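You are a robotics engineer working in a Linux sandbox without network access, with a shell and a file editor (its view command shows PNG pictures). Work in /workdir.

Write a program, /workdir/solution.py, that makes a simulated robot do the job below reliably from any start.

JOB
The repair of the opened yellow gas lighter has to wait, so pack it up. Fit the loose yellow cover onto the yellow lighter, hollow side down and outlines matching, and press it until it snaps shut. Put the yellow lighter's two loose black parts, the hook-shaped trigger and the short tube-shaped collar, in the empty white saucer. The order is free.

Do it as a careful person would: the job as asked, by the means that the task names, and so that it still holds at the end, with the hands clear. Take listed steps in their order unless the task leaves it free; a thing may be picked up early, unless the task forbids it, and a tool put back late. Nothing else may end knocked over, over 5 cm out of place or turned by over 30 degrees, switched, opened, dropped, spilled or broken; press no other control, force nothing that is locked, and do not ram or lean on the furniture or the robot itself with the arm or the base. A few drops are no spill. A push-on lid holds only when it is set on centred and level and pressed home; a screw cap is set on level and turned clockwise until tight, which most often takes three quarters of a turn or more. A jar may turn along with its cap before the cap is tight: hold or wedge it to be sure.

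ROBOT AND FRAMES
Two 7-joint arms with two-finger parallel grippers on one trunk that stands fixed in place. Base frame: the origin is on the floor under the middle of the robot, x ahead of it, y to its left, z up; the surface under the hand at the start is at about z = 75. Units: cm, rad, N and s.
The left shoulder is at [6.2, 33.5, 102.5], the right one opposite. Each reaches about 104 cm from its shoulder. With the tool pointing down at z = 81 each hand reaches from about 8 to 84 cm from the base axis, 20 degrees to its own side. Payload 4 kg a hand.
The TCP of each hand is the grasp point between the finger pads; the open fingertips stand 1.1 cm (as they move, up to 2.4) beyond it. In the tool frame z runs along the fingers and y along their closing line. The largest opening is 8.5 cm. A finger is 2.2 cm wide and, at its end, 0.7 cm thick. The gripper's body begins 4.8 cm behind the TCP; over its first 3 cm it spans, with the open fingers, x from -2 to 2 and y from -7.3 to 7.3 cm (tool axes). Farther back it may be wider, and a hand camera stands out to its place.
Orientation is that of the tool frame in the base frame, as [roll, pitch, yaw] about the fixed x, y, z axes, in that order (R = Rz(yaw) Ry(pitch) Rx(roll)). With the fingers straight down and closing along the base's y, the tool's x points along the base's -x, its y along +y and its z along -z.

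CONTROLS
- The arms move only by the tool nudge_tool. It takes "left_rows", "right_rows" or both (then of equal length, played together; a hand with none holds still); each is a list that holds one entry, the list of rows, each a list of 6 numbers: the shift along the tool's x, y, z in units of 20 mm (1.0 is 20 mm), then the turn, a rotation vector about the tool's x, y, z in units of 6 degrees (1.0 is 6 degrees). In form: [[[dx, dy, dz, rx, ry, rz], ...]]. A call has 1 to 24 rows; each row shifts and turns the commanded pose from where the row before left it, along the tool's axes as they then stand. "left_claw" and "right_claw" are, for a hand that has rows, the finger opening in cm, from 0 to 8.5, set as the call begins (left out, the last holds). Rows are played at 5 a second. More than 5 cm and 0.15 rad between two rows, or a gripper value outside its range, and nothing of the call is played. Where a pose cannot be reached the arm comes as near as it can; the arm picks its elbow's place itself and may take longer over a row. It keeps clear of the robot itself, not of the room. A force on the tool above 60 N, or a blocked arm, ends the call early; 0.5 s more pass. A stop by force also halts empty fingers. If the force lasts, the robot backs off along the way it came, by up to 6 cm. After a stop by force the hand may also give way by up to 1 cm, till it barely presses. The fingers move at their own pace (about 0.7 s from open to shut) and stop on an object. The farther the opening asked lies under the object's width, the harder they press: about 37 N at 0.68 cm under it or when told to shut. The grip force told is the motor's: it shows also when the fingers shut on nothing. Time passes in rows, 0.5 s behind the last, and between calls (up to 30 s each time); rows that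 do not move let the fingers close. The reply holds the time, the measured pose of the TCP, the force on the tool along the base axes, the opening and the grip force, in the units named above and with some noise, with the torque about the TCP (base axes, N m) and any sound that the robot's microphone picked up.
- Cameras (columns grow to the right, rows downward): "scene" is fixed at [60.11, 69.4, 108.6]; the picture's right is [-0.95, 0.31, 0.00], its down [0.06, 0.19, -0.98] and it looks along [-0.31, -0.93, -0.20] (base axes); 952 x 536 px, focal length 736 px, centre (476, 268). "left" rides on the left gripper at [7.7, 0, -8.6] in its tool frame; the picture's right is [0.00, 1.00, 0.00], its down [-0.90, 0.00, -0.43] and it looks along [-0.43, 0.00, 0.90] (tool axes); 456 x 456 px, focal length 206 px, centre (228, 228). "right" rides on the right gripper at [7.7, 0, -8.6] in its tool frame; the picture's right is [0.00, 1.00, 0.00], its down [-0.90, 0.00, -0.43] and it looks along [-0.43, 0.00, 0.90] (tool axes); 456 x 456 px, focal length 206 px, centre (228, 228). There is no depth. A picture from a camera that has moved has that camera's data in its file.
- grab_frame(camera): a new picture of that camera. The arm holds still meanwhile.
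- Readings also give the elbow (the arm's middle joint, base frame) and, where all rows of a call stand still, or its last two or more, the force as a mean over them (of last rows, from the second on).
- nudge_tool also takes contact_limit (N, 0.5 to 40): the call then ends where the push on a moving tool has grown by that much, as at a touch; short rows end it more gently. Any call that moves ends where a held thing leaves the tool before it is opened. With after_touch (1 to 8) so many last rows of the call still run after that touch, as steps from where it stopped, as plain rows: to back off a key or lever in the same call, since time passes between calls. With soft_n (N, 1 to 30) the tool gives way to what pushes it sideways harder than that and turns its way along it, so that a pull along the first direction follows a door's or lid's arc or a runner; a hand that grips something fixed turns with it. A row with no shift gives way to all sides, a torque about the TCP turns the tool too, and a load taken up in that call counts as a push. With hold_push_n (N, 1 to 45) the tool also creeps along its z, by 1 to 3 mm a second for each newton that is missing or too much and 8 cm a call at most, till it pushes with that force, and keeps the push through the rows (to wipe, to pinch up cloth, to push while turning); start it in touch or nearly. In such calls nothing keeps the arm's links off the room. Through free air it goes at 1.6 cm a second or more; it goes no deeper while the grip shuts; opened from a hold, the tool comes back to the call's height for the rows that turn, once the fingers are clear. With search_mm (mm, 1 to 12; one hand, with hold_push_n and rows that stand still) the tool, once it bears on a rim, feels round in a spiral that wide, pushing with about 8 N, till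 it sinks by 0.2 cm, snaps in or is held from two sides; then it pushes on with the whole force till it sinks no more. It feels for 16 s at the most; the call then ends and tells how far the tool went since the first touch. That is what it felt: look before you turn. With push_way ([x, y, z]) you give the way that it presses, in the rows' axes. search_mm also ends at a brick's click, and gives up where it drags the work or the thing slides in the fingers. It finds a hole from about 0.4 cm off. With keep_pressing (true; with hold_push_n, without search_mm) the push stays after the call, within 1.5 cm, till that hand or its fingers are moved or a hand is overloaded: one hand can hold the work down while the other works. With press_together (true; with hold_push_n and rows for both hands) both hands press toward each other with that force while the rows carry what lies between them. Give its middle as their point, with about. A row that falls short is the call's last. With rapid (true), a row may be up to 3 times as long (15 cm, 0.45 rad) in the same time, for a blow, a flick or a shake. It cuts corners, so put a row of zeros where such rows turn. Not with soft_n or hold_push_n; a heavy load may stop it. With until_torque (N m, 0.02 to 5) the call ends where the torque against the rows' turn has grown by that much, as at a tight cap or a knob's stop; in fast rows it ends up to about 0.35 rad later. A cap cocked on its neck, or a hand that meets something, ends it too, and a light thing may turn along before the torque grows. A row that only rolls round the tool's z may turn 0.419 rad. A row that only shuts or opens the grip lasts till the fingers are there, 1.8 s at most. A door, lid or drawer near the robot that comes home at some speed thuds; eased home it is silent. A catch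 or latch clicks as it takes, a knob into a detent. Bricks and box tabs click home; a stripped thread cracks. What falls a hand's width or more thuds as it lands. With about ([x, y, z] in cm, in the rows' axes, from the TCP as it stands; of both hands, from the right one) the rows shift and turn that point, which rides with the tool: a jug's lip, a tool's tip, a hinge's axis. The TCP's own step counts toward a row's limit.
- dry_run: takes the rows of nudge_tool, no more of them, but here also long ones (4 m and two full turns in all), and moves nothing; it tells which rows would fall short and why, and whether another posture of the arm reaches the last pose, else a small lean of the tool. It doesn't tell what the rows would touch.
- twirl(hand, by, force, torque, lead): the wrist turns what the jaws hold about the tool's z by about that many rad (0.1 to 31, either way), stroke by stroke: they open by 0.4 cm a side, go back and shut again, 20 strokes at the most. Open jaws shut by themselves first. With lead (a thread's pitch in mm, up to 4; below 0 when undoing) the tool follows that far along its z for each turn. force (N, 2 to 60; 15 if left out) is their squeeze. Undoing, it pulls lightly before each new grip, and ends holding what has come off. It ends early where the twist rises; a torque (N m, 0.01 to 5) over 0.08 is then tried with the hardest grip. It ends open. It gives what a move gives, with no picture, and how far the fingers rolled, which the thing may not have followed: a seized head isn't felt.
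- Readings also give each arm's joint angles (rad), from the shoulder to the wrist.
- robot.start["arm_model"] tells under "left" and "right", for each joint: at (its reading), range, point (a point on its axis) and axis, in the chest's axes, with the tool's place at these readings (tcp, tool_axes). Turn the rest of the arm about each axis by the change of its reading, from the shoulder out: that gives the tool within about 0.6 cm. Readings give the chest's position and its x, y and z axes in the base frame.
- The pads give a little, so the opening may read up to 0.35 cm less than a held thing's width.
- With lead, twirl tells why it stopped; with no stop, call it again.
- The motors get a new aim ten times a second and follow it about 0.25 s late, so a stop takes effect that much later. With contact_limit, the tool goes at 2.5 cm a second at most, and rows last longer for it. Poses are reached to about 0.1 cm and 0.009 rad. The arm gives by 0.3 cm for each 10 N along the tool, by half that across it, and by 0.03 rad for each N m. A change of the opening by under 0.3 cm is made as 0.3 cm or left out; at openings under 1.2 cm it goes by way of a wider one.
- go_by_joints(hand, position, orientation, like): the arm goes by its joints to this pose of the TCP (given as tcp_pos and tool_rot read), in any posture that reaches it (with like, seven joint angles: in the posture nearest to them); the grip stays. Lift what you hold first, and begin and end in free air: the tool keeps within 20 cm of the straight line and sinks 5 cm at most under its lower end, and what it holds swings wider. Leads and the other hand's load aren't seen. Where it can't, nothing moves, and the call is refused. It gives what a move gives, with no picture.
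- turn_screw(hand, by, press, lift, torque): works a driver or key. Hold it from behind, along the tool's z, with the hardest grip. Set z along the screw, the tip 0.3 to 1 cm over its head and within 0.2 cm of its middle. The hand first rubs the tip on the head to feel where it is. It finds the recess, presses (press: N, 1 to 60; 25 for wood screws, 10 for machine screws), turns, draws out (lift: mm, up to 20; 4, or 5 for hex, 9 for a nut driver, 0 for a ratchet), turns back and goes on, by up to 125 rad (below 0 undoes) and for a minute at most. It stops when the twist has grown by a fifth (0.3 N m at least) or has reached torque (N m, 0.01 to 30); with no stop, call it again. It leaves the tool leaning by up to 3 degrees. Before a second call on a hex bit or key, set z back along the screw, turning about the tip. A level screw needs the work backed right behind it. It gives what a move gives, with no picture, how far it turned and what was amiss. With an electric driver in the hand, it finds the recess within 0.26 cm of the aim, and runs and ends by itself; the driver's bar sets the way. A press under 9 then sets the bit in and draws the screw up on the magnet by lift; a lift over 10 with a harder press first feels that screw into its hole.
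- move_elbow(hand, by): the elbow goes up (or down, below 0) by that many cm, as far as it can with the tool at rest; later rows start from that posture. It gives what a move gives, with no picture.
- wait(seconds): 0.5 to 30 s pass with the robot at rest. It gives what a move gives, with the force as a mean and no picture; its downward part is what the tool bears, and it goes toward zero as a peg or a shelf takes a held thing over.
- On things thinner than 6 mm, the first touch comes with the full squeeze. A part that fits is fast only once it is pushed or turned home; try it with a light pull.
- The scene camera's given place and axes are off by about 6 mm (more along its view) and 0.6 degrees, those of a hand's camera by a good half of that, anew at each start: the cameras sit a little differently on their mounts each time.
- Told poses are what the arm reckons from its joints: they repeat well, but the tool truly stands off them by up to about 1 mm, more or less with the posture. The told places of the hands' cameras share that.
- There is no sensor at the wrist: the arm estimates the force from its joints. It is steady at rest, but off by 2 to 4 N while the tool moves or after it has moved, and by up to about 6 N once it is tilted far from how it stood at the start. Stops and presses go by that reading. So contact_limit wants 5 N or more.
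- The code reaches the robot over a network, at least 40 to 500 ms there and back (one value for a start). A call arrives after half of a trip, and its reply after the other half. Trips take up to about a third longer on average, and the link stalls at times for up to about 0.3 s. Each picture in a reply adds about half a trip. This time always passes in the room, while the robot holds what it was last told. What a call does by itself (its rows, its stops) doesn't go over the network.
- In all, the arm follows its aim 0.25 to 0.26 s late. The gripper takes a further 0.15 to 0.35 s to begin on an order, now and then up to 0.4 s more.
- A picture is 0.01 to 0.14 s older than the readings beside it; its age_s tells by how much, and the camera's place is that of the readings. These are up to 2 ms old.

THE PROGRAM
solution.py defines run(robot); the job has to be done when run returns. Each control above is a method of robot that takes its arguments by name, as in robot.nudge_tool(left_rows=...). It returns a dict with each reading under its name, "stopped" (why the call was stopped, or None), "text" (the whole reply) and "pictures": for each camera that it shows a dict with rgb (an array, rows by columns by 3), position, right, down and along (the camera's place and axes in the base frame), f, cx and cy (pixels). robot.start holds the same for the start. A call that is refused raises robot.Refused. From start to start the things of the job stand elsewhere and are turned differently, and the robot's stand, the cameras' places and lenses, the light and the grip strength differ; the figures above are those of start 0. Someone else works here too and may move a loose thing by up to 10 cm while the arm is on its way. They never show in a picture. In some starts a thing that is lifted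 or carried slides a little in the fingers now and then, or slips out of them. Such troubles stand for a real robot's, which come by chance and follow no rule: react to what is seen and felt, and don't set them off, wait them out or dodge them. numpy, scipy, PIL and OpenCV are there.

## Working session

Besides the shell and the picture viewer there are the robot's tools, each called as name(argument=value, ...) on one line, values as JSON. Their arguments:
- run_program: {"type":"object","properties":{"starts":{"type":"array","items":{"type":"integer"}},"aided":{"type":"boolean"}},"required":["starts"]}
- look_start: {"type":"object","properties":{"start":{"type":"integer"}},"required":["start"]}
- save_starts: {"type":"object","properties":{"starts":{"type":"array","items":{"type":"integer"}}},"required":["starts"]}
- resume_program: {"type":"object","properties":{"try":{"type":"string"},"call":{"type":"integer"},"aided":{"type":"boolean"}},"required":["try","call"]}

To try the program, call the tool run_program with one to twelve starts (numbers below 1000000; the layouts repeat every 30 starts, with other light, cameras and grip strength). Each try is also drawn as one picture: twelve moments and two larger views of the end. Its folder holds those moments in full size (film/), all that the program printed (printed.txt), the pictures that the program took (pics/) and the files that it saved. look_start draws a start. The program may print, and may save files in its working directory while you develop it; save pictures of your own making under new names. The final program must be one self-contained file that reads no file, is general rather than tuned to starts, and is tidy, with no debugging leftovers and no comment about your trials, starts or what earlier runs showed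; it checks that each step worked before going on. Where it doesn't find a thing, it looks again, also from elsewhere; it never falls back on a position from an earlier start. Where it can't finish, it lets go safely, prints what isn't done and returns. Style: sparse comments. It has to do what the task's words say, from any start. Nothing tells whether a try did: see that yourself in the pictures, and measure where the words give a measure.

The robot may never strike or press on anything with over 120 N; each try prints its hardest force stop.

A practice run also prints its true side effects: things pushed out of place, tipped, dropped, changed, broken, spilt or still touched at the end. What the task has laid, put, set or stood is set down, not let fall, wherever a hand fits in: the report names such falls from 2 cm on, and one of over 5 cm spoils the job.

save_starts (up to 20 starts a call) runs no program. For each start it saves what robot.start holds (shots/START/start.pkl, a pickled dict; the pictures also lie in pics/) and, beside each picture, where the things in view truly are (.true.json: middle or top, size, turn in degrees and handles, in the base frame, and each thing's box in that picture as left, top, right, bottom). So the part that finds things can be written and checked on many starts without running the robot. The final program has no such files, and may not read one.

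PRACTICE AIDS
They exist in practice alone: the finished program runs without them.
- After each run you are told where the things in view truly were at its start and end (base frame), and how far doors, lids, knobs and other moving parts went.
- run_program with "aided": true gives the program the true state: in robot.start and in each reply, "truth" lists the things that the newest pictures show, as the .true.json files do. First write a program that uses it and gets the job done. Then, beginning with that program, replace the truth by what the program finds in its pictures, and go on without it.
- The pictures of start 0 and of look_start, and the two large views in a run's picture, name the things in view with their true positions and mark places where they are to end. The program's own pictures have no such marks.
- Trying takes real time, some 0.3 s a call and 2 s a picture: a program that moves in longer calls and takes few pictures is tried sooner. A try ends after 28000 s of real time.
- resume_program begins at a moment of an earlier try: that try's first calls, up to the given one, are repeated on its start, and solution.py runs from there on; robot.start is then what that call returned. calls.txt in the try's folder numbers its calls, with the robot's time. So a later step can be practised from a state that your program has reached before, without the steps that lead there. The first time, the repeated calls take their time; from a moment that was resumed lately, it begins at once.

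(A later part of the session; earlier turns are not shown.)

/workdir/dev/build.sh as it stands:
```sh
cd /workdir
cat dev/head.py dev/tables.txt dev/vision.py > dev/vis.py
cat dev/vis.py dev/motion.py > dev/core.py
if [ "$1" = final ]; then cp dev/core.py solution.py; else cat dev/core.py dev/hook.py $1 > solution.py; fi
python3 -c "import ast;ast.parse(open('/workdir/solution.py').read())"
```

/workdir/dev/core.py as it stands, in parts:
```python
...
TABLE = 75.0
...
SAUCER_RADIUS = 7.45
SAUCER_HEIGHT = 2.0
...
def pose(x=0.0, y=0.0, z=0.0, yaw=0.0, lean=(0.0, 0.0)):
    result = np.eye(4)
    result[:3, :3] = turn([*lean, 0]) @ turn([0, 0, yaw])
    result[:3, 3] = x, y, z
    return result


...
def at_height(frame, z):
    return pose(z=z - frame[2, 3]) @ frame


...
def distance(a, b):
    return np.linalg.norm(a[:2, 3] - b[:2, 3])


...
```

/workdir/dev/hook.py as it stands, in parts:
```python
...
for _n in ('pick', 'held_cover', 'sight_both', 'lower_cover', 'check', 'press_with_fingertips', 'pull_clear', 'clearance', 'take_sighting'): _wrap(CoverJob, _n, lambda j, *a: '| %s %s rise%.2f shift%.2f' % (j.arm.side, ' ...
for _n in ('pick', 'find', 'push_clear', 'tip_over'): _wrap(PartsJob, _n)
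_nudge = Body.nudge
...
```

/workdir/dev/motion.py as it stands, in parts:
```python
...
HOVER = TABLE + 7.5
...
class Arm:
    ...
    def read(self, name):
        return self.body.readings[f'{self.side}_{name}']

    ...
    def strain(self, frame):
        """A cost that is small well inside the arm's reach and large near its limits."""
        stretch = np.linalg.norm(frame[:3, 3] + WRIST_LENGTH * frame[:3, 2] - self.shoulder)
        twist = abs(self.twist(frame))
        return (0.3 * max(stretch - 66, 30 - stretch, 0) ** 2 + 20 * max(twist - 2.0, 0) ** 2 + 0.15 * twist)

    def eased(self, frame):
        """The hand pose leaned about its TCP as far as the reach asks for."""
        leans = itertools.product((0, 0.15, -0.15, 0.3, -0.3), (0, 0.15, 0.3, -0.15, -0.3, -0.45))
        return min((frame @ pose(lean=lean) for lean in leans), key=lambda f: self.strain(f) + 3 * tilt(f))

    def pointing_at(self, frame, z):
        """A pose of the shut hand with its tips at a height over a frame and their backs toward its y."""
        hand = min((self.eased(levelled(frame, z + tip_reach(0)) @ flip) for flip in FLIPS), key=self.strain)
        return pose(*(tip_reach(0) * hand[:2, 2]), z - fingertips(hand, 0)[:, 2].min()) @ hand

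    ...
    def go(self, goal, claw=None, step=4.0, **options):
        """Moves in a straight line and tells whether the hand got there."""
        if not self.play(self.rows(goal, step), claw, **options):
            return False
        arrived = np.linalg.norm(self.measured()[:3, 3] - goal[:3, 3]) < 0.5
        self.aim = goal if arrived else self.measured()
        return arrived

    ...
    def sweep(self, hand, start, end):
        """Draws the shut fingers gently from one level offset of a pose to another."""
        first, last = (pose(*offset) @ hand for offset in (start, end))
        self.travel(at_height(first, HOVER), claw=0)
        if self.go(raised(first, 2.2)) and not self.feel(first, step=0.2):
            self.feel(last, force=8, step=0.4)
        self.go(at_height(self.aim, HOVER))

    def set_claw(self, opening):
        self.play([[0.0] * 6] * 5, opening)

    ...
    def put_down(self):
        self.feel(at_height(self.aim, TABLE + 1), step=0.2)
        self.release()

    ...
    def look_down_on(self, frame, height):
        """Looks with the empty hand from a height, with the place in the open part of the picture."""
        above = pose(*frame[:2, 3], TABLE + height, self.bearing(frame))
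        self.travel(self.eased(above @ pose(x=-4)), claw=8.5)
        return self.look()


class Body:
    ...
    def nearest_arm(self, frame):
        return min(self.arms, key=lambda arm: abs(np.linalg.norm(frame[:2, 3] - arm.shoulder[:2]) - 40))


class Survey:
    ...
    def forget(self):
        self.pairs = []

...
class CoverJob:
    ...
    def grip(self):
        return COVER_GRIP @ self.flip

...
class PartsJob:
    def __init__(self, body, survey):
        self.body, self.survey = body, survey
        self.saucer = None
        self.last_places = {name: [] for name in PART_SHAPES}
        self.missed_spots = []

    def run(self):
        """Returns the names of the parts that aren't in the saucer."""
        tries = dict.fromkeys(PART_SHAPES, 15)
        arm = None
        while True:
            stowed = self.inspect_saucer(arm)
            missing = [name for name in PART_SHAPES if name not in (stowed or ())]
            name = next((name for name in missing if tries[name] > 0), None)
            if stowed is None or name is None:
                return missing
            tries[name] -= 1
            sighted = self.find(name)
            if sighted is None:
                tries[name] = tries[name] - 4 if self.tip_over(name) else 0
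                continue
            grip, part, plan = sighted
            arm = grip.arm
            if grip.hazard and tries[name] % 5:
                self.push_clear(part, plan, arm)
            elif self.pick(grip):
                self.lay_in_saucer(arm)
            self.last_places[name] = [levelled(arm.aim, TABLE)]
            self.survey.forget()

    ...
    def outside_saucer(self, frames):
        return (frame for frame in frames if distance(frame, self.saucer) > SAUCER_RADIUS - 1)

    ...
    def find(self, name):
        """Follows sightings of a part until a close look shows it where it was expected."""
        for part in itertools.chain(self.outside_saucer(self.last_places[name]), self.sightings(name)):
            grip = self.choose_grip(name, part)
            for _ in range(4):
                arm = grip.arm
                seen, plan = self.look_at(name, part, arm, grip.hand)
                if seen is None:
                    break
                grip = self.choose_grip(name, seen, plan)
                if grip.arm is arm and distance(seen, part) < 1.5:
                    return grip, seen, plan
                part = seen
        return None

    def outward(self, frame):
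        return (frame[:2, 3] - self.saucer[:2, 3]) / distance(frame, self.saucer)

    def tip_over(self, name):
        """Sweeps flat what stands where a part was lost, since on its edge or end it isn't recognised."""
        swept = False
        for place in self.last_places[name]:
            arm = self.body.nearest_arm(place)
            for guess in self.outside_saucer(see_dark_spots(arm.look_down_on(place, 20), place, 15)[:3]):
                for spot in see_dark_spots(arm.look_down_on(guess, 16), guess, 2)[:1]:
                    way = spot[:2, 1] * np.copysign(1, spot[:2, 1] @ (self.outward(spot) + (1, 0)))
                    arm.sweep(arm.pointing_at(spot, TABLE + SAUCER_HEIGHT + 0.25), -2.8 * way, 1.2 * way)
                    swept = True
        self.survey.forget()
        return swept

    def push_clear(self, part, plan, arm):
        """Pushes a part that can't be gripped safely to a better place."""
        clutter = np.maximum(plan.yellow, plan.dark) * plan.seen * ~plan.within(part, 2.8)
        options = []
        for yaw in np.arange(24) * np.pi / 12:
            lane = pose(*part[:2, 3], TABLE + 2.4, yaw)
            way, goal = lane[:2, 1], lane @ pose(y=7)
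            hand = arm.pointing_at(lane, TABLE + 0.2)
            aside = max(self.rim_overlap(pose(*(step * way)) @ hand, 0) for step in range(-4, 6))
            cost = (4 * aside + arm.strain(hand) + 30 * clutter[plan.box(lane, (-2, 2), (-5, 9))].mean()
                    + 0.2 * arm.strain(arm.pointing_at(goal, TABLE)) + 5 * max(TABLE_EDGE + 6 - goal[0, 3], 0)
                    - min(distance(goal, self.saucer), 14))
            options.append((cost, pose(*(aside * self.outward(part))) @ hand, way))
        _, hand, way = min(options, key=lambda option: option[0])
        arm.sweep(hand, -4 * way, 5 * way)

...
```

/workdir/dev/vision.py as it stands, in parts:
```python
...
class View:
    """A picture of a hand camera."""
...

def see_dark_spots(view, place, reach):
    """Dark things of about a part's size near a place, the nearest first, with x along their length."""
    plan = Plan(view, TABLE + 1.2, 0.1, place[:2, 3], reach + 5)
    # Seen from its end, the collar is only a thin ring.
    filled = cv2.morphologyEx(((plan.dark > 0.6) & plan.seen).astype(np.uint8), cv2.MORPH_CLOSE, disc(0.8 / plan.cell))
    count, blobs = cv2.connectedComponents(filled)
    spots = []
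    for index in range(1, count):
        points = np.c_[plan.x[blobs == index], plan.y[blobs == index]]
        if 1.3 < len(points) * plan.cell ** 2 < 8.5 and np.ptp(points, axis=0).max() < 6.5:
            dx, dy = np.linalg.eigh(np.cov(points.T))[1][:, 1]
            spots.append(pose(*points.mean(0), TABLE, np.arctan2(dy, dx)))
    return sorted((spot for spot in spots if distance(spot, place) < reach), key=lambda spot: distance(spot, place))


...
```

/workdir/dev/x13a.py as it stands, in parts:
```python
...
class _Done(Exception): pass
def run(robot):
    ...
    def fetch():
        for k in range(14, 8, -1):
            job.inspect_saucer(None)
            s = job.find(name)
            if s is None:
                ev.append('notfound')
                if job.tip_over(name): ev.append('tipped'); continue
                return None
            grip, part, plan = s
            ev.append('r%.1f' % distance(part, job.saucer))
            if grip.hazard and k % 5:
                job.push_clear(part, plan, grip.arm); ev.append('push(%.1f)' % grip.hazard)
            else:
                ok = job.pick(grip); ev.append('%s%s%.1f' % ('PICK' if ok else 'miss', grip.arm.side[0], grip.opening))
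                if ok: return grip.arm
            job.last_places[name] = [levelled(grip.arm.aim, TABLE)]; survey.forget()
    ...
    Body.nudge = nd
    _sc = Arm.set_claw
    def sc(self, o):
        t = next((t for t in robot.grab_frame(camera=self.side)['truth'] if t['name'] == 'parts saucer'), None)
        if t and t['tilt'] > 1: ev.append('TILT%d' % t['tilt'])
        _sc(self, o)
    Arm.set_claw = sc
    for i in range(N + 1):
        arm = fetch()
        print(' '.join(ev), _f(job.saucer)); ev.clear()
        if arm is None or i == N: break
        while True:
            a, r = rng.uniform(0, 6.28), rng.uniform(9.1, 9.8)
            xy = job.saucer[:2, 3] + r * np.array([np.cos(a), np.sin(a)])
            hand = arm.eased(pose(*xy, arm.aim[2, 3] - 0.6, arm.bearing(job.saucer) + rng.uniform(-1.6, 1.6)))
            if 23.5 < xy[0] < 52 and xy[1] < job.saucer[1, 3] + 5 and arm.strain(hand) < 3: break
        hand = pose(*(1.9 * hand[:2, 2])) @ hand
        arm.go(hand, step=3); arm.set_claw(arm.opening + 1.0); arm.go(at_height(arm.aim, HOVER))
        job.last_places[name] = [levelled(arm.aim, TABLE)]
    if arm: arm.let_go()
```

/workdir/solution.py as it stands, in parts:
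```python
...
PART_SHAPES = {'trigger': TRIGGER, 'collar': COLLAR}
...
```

View /workdir/dev/v.png

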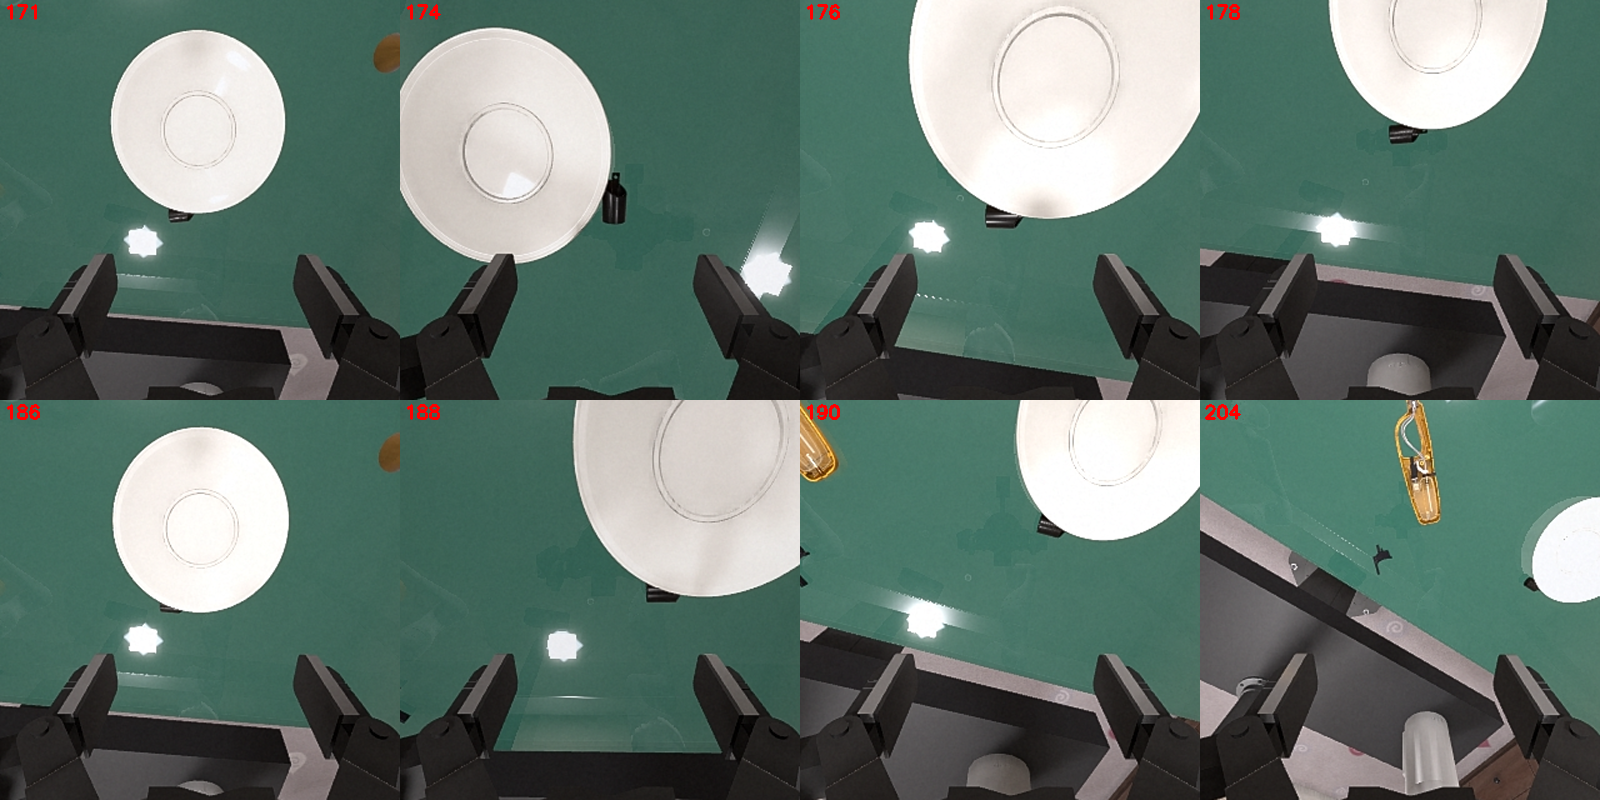

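```bash
cd /workdir; python3 - <<'E'
s=open('dev/motion.py').read()
def rep(a,b):
    global s
    assert s.count(a)==1,a
    s=s.replace(a,b)
rep("""        self.missed_spots = []

""","""        self.missed_spots = []
        self.saucer_pushed = False

""")
rep("""    def tip_over(self, name):
        \"\"\"Sweeps flat what stands where a part was lost, since on its edge or end it isn't recognised.\"\"\"
""","""    def uncover(self, part, arm):
        \"\"\"Slides the saucer off a part under its rim, a short way and only once so that it keeps its place.\"\"\"
        if self.saucer_pushed or distance(part, self.saucer) > SAUCER_RADIUS + 1.2:
            return False
        self.saucer_pushed = True
        dx, dy = self.outward(part)
        beside = [self.saucer @ pose(yaw=np.arctan2(-dx, dy) + angle) @ pose(y=SAUCER_RADIUS + 0.9)
                  for angle in (-0.5, 0.5)]
        rim = min(beside, key=lambda frame: arm.strain(arm.pointing_at(frame, TABLE + 1)))
        arm.sweep(arm.pointing_at(rim, TABLE + 1), 2.2 * rim[:2, 1], -3 * rim[:2, 1])
        return True

    def bring_to_light(self, name):
        \"\"\"A lost part isn't recognised under the rim or standing up, so it is uncovered or swept flat.\"\"\"
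""")
rep("""                    way = spot[:2, 1] * np.copysign(1, spot[:2, 1] @ (self.outward(spot) + (1, 0)))
                    arm.sweep(arm.pointing_at(spot, TABLE + SAUCER_HEIGHT + 0.25), -2.8 * way, 1.2 * way)
                    swept = True
        self.survey.forget()
        return swept
""","""                    if not self.uncover(spot, arm):
                        way = spot[:2, 1] * np.copysign(1, spot[:2, 1] @ (self.outward(spot) + (1, 0)))
                        arm.sweep(arm.pointing_at(spot, TABLE + SAUCER_HEIGHT + 0.25), -2.8 * way, 1.2 * way)
                    tried = True
        self.survey.forget()
        return tried
""")
rep("        swept = False\n","        tried = False\n")
rep("self.tip_over(name)","self.bring_to_light(name)")
rep("""            if grip.hazard and tries[name] % 5:
                self.push_clear(part, plan, arm)
""","""            if grip.hazard and tries[name] % 5:
                if not self.uncover(part, arm):
                    self.push_clear(part, plan, arm)
""")
open('dev/motion.py','w').write(s)
h=open('dev/hook.py').read().replace("'push_clear', 'tip_over'","'push_clear', 'bring_to_light', 'uncover'")
open('dev/hook.py','w').write(h)
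x=open('dev/x13.py').read()
x=x.replace("job.tip_over(name): ev.append('tipped')","job.bring_to_light(name): ev.append('light' + 'S' * job.saucer_pushed)")
x=x.replace("                job.push_clear(part, plan, grip.arm); ev.append('push(%.1f)' % grip.hazard)\n",
"""                if job.uncover(part, grip.arm): ev.append('UNCOVER')
                else: job.push_clear(part, plan, grip.arm); ev.append('push(%.1f)' % grip.hazard)
""")
x=x.replace("        arm = fetch()\n","        job.saucer_pushed = False\n        arm = fetch()\n")
open('dev/x13.py','w').write(x)
y=x.replace("rng.uniform(9.1, 9.8)","11.5")
y=y.replace("hand = arm.eased(pose(*xy, arm.aim[2, 3] - 0.6,","hand = arm.eased(pose(*xy, arm.aim[2, 3],")
y=y.replace("        arm.go(hand, step=3); arm.set_claw(arm.opening + 1.0); arm.go(at_height(arm.aim, HOVER))\n",
"""        arm.go(hand, step=3); arm.put_down()
        lane = pose(*job.saucer[:2, 3], 0, a - np.pi / 2) @ pose(y=8.9)
        arm.sweep(arm.pointing_at(lane, TABLE + 0.2), 6.5 * lane[:2, 1], 0 * lane[:2, 1])
""")
y=y.replace("23.5 < xy[0] < 52","26 < xy[0] < 50").replace("arm.strain(hand) < 3","arm.strain(hand) < 1")
open('dev/x14.py','w').write(y)
E
echo "NAME='collar'; N=3" > dev/x13a.py; cat dev/x14.py >> dev/x13a.py; sh dev/build.sh dev/x13a.py; grep -n "saucer = \|return plan.matches(plan.white" dev/core.py
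```

```text
356:    return plan.matches(plan.white, [rim], 1.2, least, turns=1)
909:        self.saucer = None
944:                saucer = best(see_saucers(view, guess[:2, 3], 12, 0.65))
948:                    self.saucer = saucer
1099:            saucer = best(see_saucers(view, self.saucer[:2, 3], 12, 0.45))
```

run_program(starts=[8,2], aided=true)

```text
start 8: the program ran to its end; ended at 636 s after 375 calls; force stops 0; side effects: parts saucer was pushed out of place; picture: runs/072_start8/film.png
truly, at the start (base frame, cm): gas lighter middle [49.0, 1.9, 75.7], turned 45.0 degrees; lighter trigger middle [31.7, -5.4, 75.4], turned 126.0 degrees; parts saucer middle [49.2, -28.7, 76.0], turned 57.0 degrees; lighter collar middle [74.0, -1.6, 75.9], turned -174.0 degrees; lighter cover middle [42.5, 23.7, 75.5], turned -90.0 degrees; tape roll middle [67.2, 34.5, 76.3], turned -70.0 degrees; yellow lighter flame lever middle [44.9, -4.6, 75.9], turned to 0.0 degrees (shut -14.0, open 14.0); yellow lighter gas lever middle [44.6, -3.0, 76.1], slid to -0.0 (shut 0.0, open 0.4); lace mat middle [70.0, 10.0, 75.0], its own corners [[57.6, 27.3, 75.0], [57.6, -7.4, 75.0], [82.4, -7.4, 75.0], [82.4, 27.3, 75.0]], 100% lying open; nozzle insulator middle [63.7, 4.5, 75.4], turned -62.0 degrees; tweezers middle [60.5, 47.6, 75.4], turned -8.0 degrees; tweezer arm middle [60.0, 48.1, 75.4], turned to -0.0 degrees (shut 0.0, open 4.0); yellow lighter igniter button middle [44.7, -1.5, 75.9], slid to -0.0 (shut 0.0, open 0.4); gas hose middle [46.6, -0.5, 75.6]; ignition wire middle [46.9, 0.3, 76.1]; tape tile middle [73.5, 42.5, 75.1], turned -82.0 degrees
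truly, at the end (base frame, cm): gas lighter middle [49.0, 1.9, 75.7], turned 45.0 degrees; lighter trigger middle [31.7, -5.4, 75.4], turned 126.0 degrees; parts saucer middle [52.3, -20.6, 76.0], turned 51.0 degrees; lighter collar middle [50.2, -30.9, 75.7], turned 165.0 degrees; candle snuffer middle [58.6, -51.7, 76.6], turned -78.0 degrees; yellow lighter flame lever middle [44.9, -4.6, 75.9], turned to 0.0 degrees (shut -14.0, open 14.0); yellow lighter gas lever middle [44.6, -3.0, 76.1], slid to -0.0 (shut 0.0, open 0.4); sponge middle [68.0, -56.0, 76.6]; gas hose middle [46.6, -0.5, 75.6]; ignition wire middle [46.9, 0.3, 76.1]; small screwdriver middle [67.5, -0.7, 75.8], turned 51.0 degrees; can cap middle [80.0, -43.0, 91.1], turned 110.0 degrees; lighter cover middle [42.5, 23.7, 75.5], turned -90.0 degrees; nozzle insulator middle [63.7, 4.5, 75.4], turned -62.0 degrees; tweezers middle [60.5, 47.6, 75.4], turned -8.0 degrees; pliers middle [59.8, 56.2, 75.8], turned -22.0 degrees
truly, parts that move: yellow lighter flame lever turns from -14 (shut) to 14 (open) degrees: 0 at the start, 0 to 0 on the way, 0 at the end; yellow lighter gas lever slides from 0 (shut) to 4 (open) mm: -0 at the start, -0 to -0 on the way, -0 at the end; tweezer arm turns from 0 (shut) to 4 (open) degrees: -0 at the start, -0 to -0 on the way, -0 at the end; yellow lighter igniter button slides from 0 (shut) to 4 (open) mm: -0 at the start, -0 to -0 on the way, -0 at the end
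r36.8 PICKr3.3 <48.97 -29.21 77.00 y0.0 l0.0,0.0>
notfound lightS r9.7 PICKr4.9 <50.77 -26.96 77.00 y0.0 l0.0,0.0>
notfound lightS r10.1 PICKr4.9 <52.42 -24.26 77.00 y0.0 l0.0,0.0>
notfound lightS r10.2 PICKr4.9 <52.27 -21.11 77.00 y0.0 l0.0,0.0>

start 2: the program ran to its end; ended at 178 s after 104 calls; force stops 0; side effects: none; picture: runs/072_start2/film.png
truly, at the start (base frame, cm): gas lighter middle [38.1, 5.5, 75.7], turned 0.0 degrees; lighter trigger middle [24.5, -11.2, 75.4], turned -25.0 degrees; parts saucer middle [39.4, -30.6, 76.0], turned -164.0 degrees; lighter collar middle [69.0, -6.6, 75.9], turned -174.0 degrees; lighter cover middle [37.5, 18.7, 75.5], turned -90.0 degrees; tape roll middle [62.2, 29.5, 76.3], turned -70.0 degrees; lace mat middle [65.0, 5.0, 75.0], its own corners [[52.6, 22.3, 75.0], [52.6, -12.4, 75.0], [77.4, -12.4, 75.0], [77.4, 22.3, 75.0]], 100% lying open; nozzle insulator middle [58.7, -0.5, 75.4], turned -62.0 degrees; ignition wire middle [35.5, 5.8, 76.1]; gas hose middle [34.8, 5.5, 75.6]; yellow lighter igniter button middle [32.7, 6.1, 75.9], slid to -0.0 (shut 0.0, open 0.4); yellow lighter gas lever middle [31.6, 5.1, 76.1], slid to -0.0 (shut 0.0, open 0.4); yellow lighter flame lever middle [30.7, 3.8, 75.9], turned to 0.0 degrees (shut -14.0, open 14.0); small screwdriver middle [62.5, -5.7, 75.8], turned 51.0 degrees; case screw middle [71.6, 0.4, 75.2], turned -117.0 degrees; spare slide catch middle [76.0, 7.4, 75.3], turned 16.0 degrees
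truly, at the end (base frame, cm): gas lighter middle [38.1, 5.5, 75.7], turned 0.0 degrees; lighter trigger middle [24.5, -11.2, 75.4], turned -25.0 degrees; parts saucer middle [39.6, -30.4, 76.0], turned -164.0 degrees; lighter collar middle [33.9, -33.7, 75.7], turned -160.0 degrees; pliers middle [54.8, 51.2, 75.8], turned -22.0 degrees; tweezers middle [55.5, 42.6, 75.4], turned -8.0 degrees; tweezer arm middle [55.0, 43.1, 75.4], turned to -0.0 degrees (shut 0.0, open 4.0); candle snuffer middle [53.6, -56.7, 76.6], turned -78.0 degrees; lighter cover middle [37.5, 18.7, 75.5], turned -90.0 degrees; yellow lighter flame lever middle [30.7, 3.8, 75.9], turned to 0.0 degrees (shut -14.0, open 14.0); tape roll middle [62.2, 29.5, 76.3], turned -70.0 degrees
truly, parts that move: yellow lighter igniter button slides from 0 (shut) to 4 (open) mm: -0 at the start, -0 to -0 on the way, -0 at the end; yellow lighter gas lever slides from 0 (shut) to 4 (open) mm: -0 at the start, -0 to -0 on the way, -0 at the end; yellow lighter flame lever turns from -14 (shut) to 14 (open) degrees: 0 at the start, 0 to 0 on the way, 0 at the end; tweezer arm turns from 0 (shut) to 4 (open) degrees: -0 at the start, -0 to -0 on the way, -0 at the end
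r37.9 PICKr3.3 <39.75 -30.52 77.00 y0.0 l0.0,0.0>
notfound <39.90 -30.37 77.00 y0.0 l0.0,0.0>
```

```bash
cd /workdir; tail -5 runs/072_start2/trace.txt | cut -c1-170; python3 - <<'E'
import cv2,numpy as np,glob
a=sorted(glob.glob('runs/072_start2/pics/*_right.png'))
t=[]
for p in [a[-1],a[-5],a[-7],a[-8]]:
    im=cv2.resize(cv2.imread(p)[40:360,68:388],(400,400),interpolation=cv2.INTER_CUBIC)
    cv2.putText(im,p[-13:-10],(4,18),0,0.6,(0,0,255),2); t.append(im)
cv2.imwrite('dev/v.png',np.hstack(t))
E
```

```text
find ( collar)  -> None 
go (right <28.70 -35.57 95.00 y-5.3 l0.0,0.0> 8.50)  -> True t178 z94.90 o8.53 g0 F[0.3, 1.0, -1.2]    J[-0.45 -0.05 -0.3   2.25 -0.02  0.94  0.07] E[  4. -33. 145.]
look 34 <28.80 -35.51 94.91 y-5.0 l0.2,0.4>
see_dark_spots (#34 <32.68 -35.93 75.00 y-54.9 l0.0,0.0> 15)  -> () 
bring_to_light ( collar)  -> False 
```

View /workdir/dev/v.png

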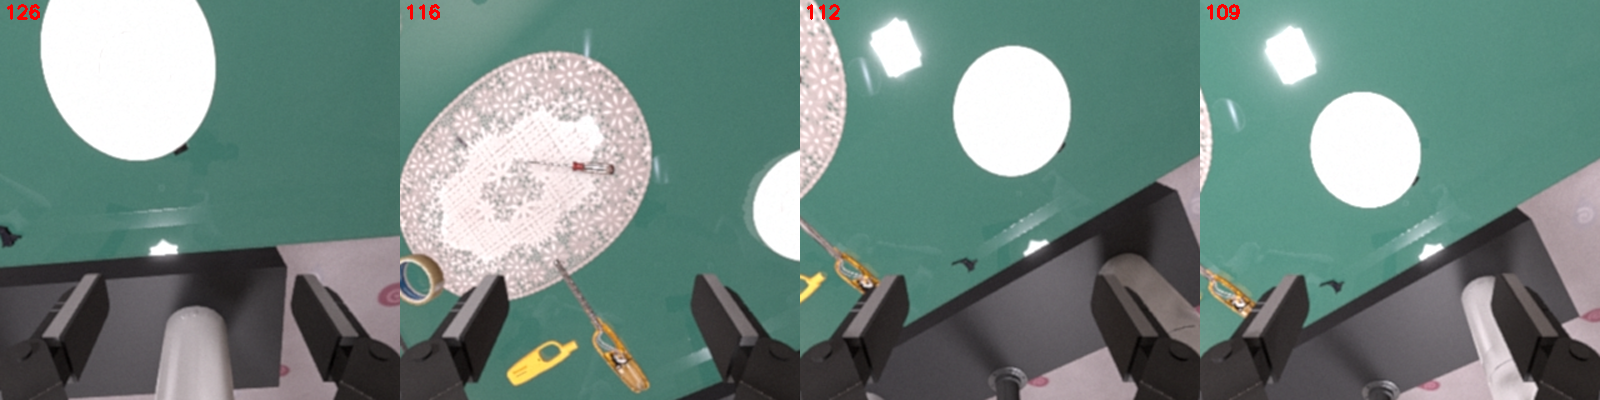

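```bash
cd /workdir; python3 - <<'E'
s=open('dev/motion.py').read()
i=s.index("    def bring_to_light"); j=s.index("    def push_clear")
s=s[:i]+'''    def sweep_flat(self, guess, arm):
        for spot in see_dark_spots(arm.look_down_on(guess, 16), guess, 2)[:1]:
            way = spot[:2, 1] * np.copysign(1, spot[:2, 1] @ (self.outward(spot) + (1, 0)))
            arm.sweep(arm.pointing_at(spot, TABLE + SAUCER_HEIGHT + 0.25), -2.8 * way, 1.2 * way)

    def bring_to_light(self, name):
        """A lost part isn't recognised under the rim or standing up, so it is uncovered or swept flat."""
        self.survey.forget()
        for place in self.last_places[name]:
            arm = self.body.nearest_arm(place)
            view = arm.look_down_on(place, 20)
            if any(self.uncover(tip, arm) for tip in self.outside_saucer(see_dark_spots(view, place, 15, 0.25))):
                return True
            guesses = list(self.outside_saucer(see_dark_spots(view, place, 15)))[:3]
            for guess in guesses:
                self.sweep_flat(guess, arm)
            return bool(guesses)
        return False

'''+s[j:]
open('dev/motion.py','w').write(s)
v=open('dev/vision.py').read()
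v=v.replace("def see_dark_spots(view, place, reach):","def see_dark_spots(view, place, reach, least_area=1.3):").replace("if 1.3 < len(points)","if least_area < len(points)")
open('dev/vision.py','w').write(v)
E
echo "NAME='trigger'; N=2" > dev/x13a.py; cat dev/x14.py >> dev/x13a.py; sh dev/build.sh dev/x13a.py
cat > dev/t21.py <<'E'
import sys,json,cv2,glob,numpy as np
sys.path.insert(0,'/workdir/dev')
from vis import *
def load(p,o=8.5):
    j=json.load(open(p[:-3]+'json')); j['rgb']=cv2.imread(p)[...,::-1]; return View(j,o)
c=pose(39.9,-30.4,75)
for p in sorted(glob.glob('/workdir/runs/072_start2/pics/*_right.png')):
    sp=[s for s in see_dark_spots(load(p),c,10,0.25) if 6.45<distance(s,c)<8.65]
    print(p[-13:-10],[s[:2,3].round(1).tolist() for s in sp],end='; ')
E
python3 dev/t21.py
```

```text
000 []; 015 []; 017 []; 019 []; 022 []; 024 []; 027 []; 033 []; 036 []; 038 []; 041 []; 047 []; 053 []; 065 []; 067 [[32.7, -33.9]]; 069 [[33.0, -34.0]]; 072 [[32.7, -33.6]]; 074 []; 076 [[32.7, -33.3]]; 079 []; 091 []; 093 []; 095 []; 097 []; 109 [[33.0, -34.2]]; 112 []; 114 []; 116 []; 119 [[32.7, -33.5]]; 121 []; 123 [[32.7, -33.3]]; 126 [[33.0, -34.0]]; 
```

run_program(starts=[2,4], aided=true)

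```text
start 2: the program ran to its end; ended at 455 s after 249 calls; force stops 0; side effects: parts saucer was pushed out of place; picture: runs/073_start2/film.png
truly, at the start (base frame, cm): gas lighter middle [38.1, 5.5, 75.7], turned 0.0 degrees; lighter trigger middle [24.5, -11.2, 75.4], turned -25.0 degrees; parts saucer middle [39.4, -30.6, 76.0], turned -164.0 degrees; lighter collar middle [69.0, -6.6, 75.9], turned -174.0 degrees; lighter cover middle [37.5, 18.7, 75.5], turned -90.0 degrees; tape roll middle [62.2, 29.5, 76.3], turned -70.0 degrees; lace mat middle [65.0, 5.0, 75.0], its own corners [[52.6, 22.3, 75.0], [52.6, -12.4, 75.0], [77.4, -12.4, 75.0], [77.4, 22.3, 75.0]], 100% lying open; nozzle insulator middle [58.7, -0.5, 75.4], turned -62.0 degrees; ignition wire middle [35.5, 5.8, 76.1]; gas hose middle [34.8, 5.5, 75.6]; yellow lighter igniter button middle [32.7, 6.1, 75.9], slid to -0.0 (shut 0.0, open 0.4); yellow lighter gas lever middle [31.6, 5.1, 76.1], slid to -0.0 (shut 0.0, open 0.4); yellow lighter flame lever middle [30.7, 3.8, 75.9], turned to 0.0 degrees (shut -14.0, open 14.0); small screwdriver middle [62.5, -5.7, 75.8], turned 51.0 degrees; case screw middle [71.6, 0.4, 75.2], turned -117.0 degrees; spare slide catch middle [76.0, 7.4, 75.3], turned 16.0 degrees
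truly, at the end (base frame, cm): gas lighter middle [38.1, 5.5, 75.7], turned 0.0 degrees; lighter trigger middle [34.2, -33.8, 75.4], turned -99.0 degrees; parts saucer middle [41.3, -23.9, 76.0], turned -165.0 degrees; lighter collar middle [69.0, -6.6, 75.9], turned -174.0 degrees; candle snuffer middle [53.6, -56.7, 76.6], turned -78.0 degrees; pliers middle [54.8, 51.2, 75.8], turned -22.0 degrees; tweezers middle [55.5, 42.6, 75.4], turned -8.0 degrees; tweezer arm middle [55.0, 43.1, 75.4], turned to -0.0 degrees (shut 0.0, open 4.0); small screwdriver middle [62.5, -5.7, 75.8], turned 51.0 degrees; yellow lighter flame lever middle [30.7, 3.8, 75.9], turned to 0.0 degrees (shut -14.0, open 14.0); yellow lighter gas lever middle [31.6, 5.1, 76.1], slid to -0.0 (shut 0.0, open 0.4); lighter cover middle [37.5, 18.7, 75.5], turned -90.0 degrees; ignition wire middle [35.5, 5.8, 76.1]; nozzle insulator middle [58.7, -0.5, 75.4], turned -62.0 degrees; butane can middle [75.0, -48.0, 82.8], turned 110.0 degrees; tape roll middle [62.2, 29.5, 76.3], turned -70.0 degrees
truly, parts that move: yellow lighter igniter button slides from 0 (shut) to 4 (open) mm: -0 at the start, -0 to -0 on the way, -0 at the end; yellow lighter gas lever slides from 0 (shut) to 4 (open) mm: -0 at the start, -0 to -0 on the way, -0 at the end; yellow lighter flame lever turns from -14 (shut) to 14 (open) degrees: 0 at the start, 0 to 0 on the way, 0 at the end; tweezer arm turns from 0 (shut) to 4 (open) degrees: -0 at the start, -0 to -0 on the way, -0 at the end
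r19.0 PICKr4.6 <39.74 -30.42 77.00 y0.0 l0.0,0.0>
notfound lightS r9.9 PICKr4.6 <42.14 -26.97 77.00 y0.0 l0.0,0.0>
notfound lightS r9.6 push(25.9) r12.5 PICKr4.6 <41.69 -23.67 77.00 y0.0 l0.0,0.0>

start 4: the program ran to its end; ended at 247 s after 122 calls; force stops 0; side effects: parts saucer was pushed out of place; picture: runs/073_start4/film.png
truly, at the start (base frame, cm): gas lighter middle [38.1, 0.5, 75.7], turned 0.0 degrees; lighter trigger middle [28.1, -27.2, 75.4], turned 154.0 degrees; parts saucer middle [31.4, -46.0, 76.0], turned 32.0 degrees; lighter collar middle [69.0, -11.6, 75.9], turned -174.0 degrees; ignition wire middle [35.5, 0.8, 76.1]; gas hose middle [34.8, 0.5, 75.6]; yellow lighter gas lever middle [31.6, 0.1, 76.1], slid to -0.0 (shut 0.0, open 0.4); yellow lighter flame lever middle [30.7, -1.2, 75.9], turned to 0.0 degrees (shut -14.0, open 14.0); lighter cover middle [37.5, 13.7, 75.5], turned -90.0 degrees; nozzle insulator middle [58.7, -5.5, 75.4], turned -62.0 degrees; small screwdriver middle [62.5, -10.7, 75.8], turned 51.0 degrees; can cap middle [75.0, -53.0, 91.1], turned 110.0 degrees; lace mat middle [65.0, 0.0, 75.0], its own corners [[52.6, 17.3, 75.0], [52.6, -17.4, 75.0], [77.4, -17.4, 75.0], [77.4, 17.3, 75.0]], 100% lying open; spare screw middle [61.5, 16.4, 75.2], turned -133.0 degrees; candle snuffer middle [53.6, -61.7, 76.6], turned -78.0 degrees
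truly, at the end (base frame, cm): gas lighter middle [38.1, 0.5, 75.7], turned 0.0 degrees; lighter trigger middle [36.3, -52.2, 75.4], turned 114.0 degrees; parts saucer middle [28.9, -39.2, 76.0], turned 34.0 degrees; lighter collar middle [69.0, -11.6, 75.9], turned -174.0 degrees; candle snuffer middle [53.6, -61.7, 76.6], turned -78.0 degrees; sponge middle [63.0, -66.0, 76.6]; pliers middle [54.8, 46.2, 75.8], turned -22.0 degrees; tweezers middle [55.5, 37.6, 75.4], turned -8.0 degrees; tweezer arm middle [55.0, 38.1, 75.4], turned to -0.0 degrees (shut 0.0, open 4.0); butane can middle [75.0, -53.0, 82.8], turned 110.0 degrees; can cap middle [75.0, -53.0, 91.1], turned 110.0 degrees; lighter cover middle [37.5, 13.7, 75.5], turned -90.0 degrees
truly, parts that move: yellow lighter gas lever slides from 0 (shut) to 4 (open) mm: -0 at the start, -0 to -0 on the way, -0 at the end; yellow lighter flame lever turns from -14 (shut) to 14 (open) degrees: 0 at the start, 0 to 0 on the way, 0 at the end; tweezer arm turns from 0 (shut) to 4 (open) degrees: -0 at the start, -0 to -0 on the way, -0 at the end; yellow lighter igniter button slides from 0 (shut) to 4 (open) mm: -0 at the start, -0 to -0 on the way, -0 at the end
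r18.9 PICKr4.6 <31.49 -45.75 77.00 y0.0 l0.0,0.0>
r7.3 UNCOVER r10.6 PICKr4.6 <31.34 -42.15 77.00 y0.0 l0.0,0.0>
r7.7 UNCOVER r11.1 push(0.1) r15.2 PICKr4.6 <28.94 -38.85 77.00 y0.0 l0.0,0.0>
```

```bash
cd /workdir; python3 - <<'E'
s=open('dev/motion.py').read()
def rep(a,b):
    global s
    assert s.count(a)==1,a
    s=s.replace(a,b)
rep("2.2 * rim[:2, 1], -3 * rim[:2, 1]","2.2 * rim[:2, 1], -2.5 * rim[:2, 1]")
rep("""            missing = [name for name in PART_SHAPES if name not in (stowed or ())]
            name = next((name for name in missing if tries[name] > 0), None)
            if stowed is None or name is None:
                return missing
""","""            missing = [name for name in PART_SHAPES if name not in (stowed or ())]
            # A part alone in the saucer may be mistaken for the other, so in the end both are looked for.
            name = next((name for name in [*missing, *PART_SHAPES] if tries[name] > 0), None)
            if stowed is None or not missing or name is None:
                return missing
""")
rep('''"""Follows sightings of a part until a close look shows it where it was expected."""''',
    '''"""Follows sightings of a part until a close look bears one out; returns grip, pose and plan."""''')
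open('dev/motion.py','w').write(s)
E
sh dev/build.sh final; awk 'length>120{print FILENAME": "FNR": "length}' solution.py; python3 -m pyflakes solution.py 2>&1 | head; python3 - <<'E'
import ast,re
s=open('/workdir/solution.py').read(); t=ast.parse(s)
names=[n.name for n in ast.walk(t) if isinstance(n,(ast.FunctionDef,ast.ClassDef))]+[x.id for n in t.body if isinstance(n,ast.Assign) for tg in n.targets for x in ast.walk(tg) if isinstance(x,ast.Name)]
print('unused:',[n for n in names if len(re.findall(r'\b'+n+r'\b',s))<2])
print([l for l in s.splitlines() if re.search(r'open\(|truth|pickle|print\(',l)])
E
wc -l solution.py; cp solution.py dev/final_v6.py
```

```text
python3.13: No module named pyflakes
unused: []
['def is_open(view, frame):', "            if share > needed and is_open(view, fitted) == (name == 'lighter'):", '    if is_open(view, lighter) or (cover is not None and distance(cover, lighter) > 5):', '    return cover if share > 0.3 and not is_open(view, cover) else None', "        print(f'The robot refused a move: {refusal}')", '        print("Not done: the cover isn\'t snapped onto the lighter.")', '        print(f"Not done: the {name} isn\'t in the saucer.")']
1149 solution.py
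```

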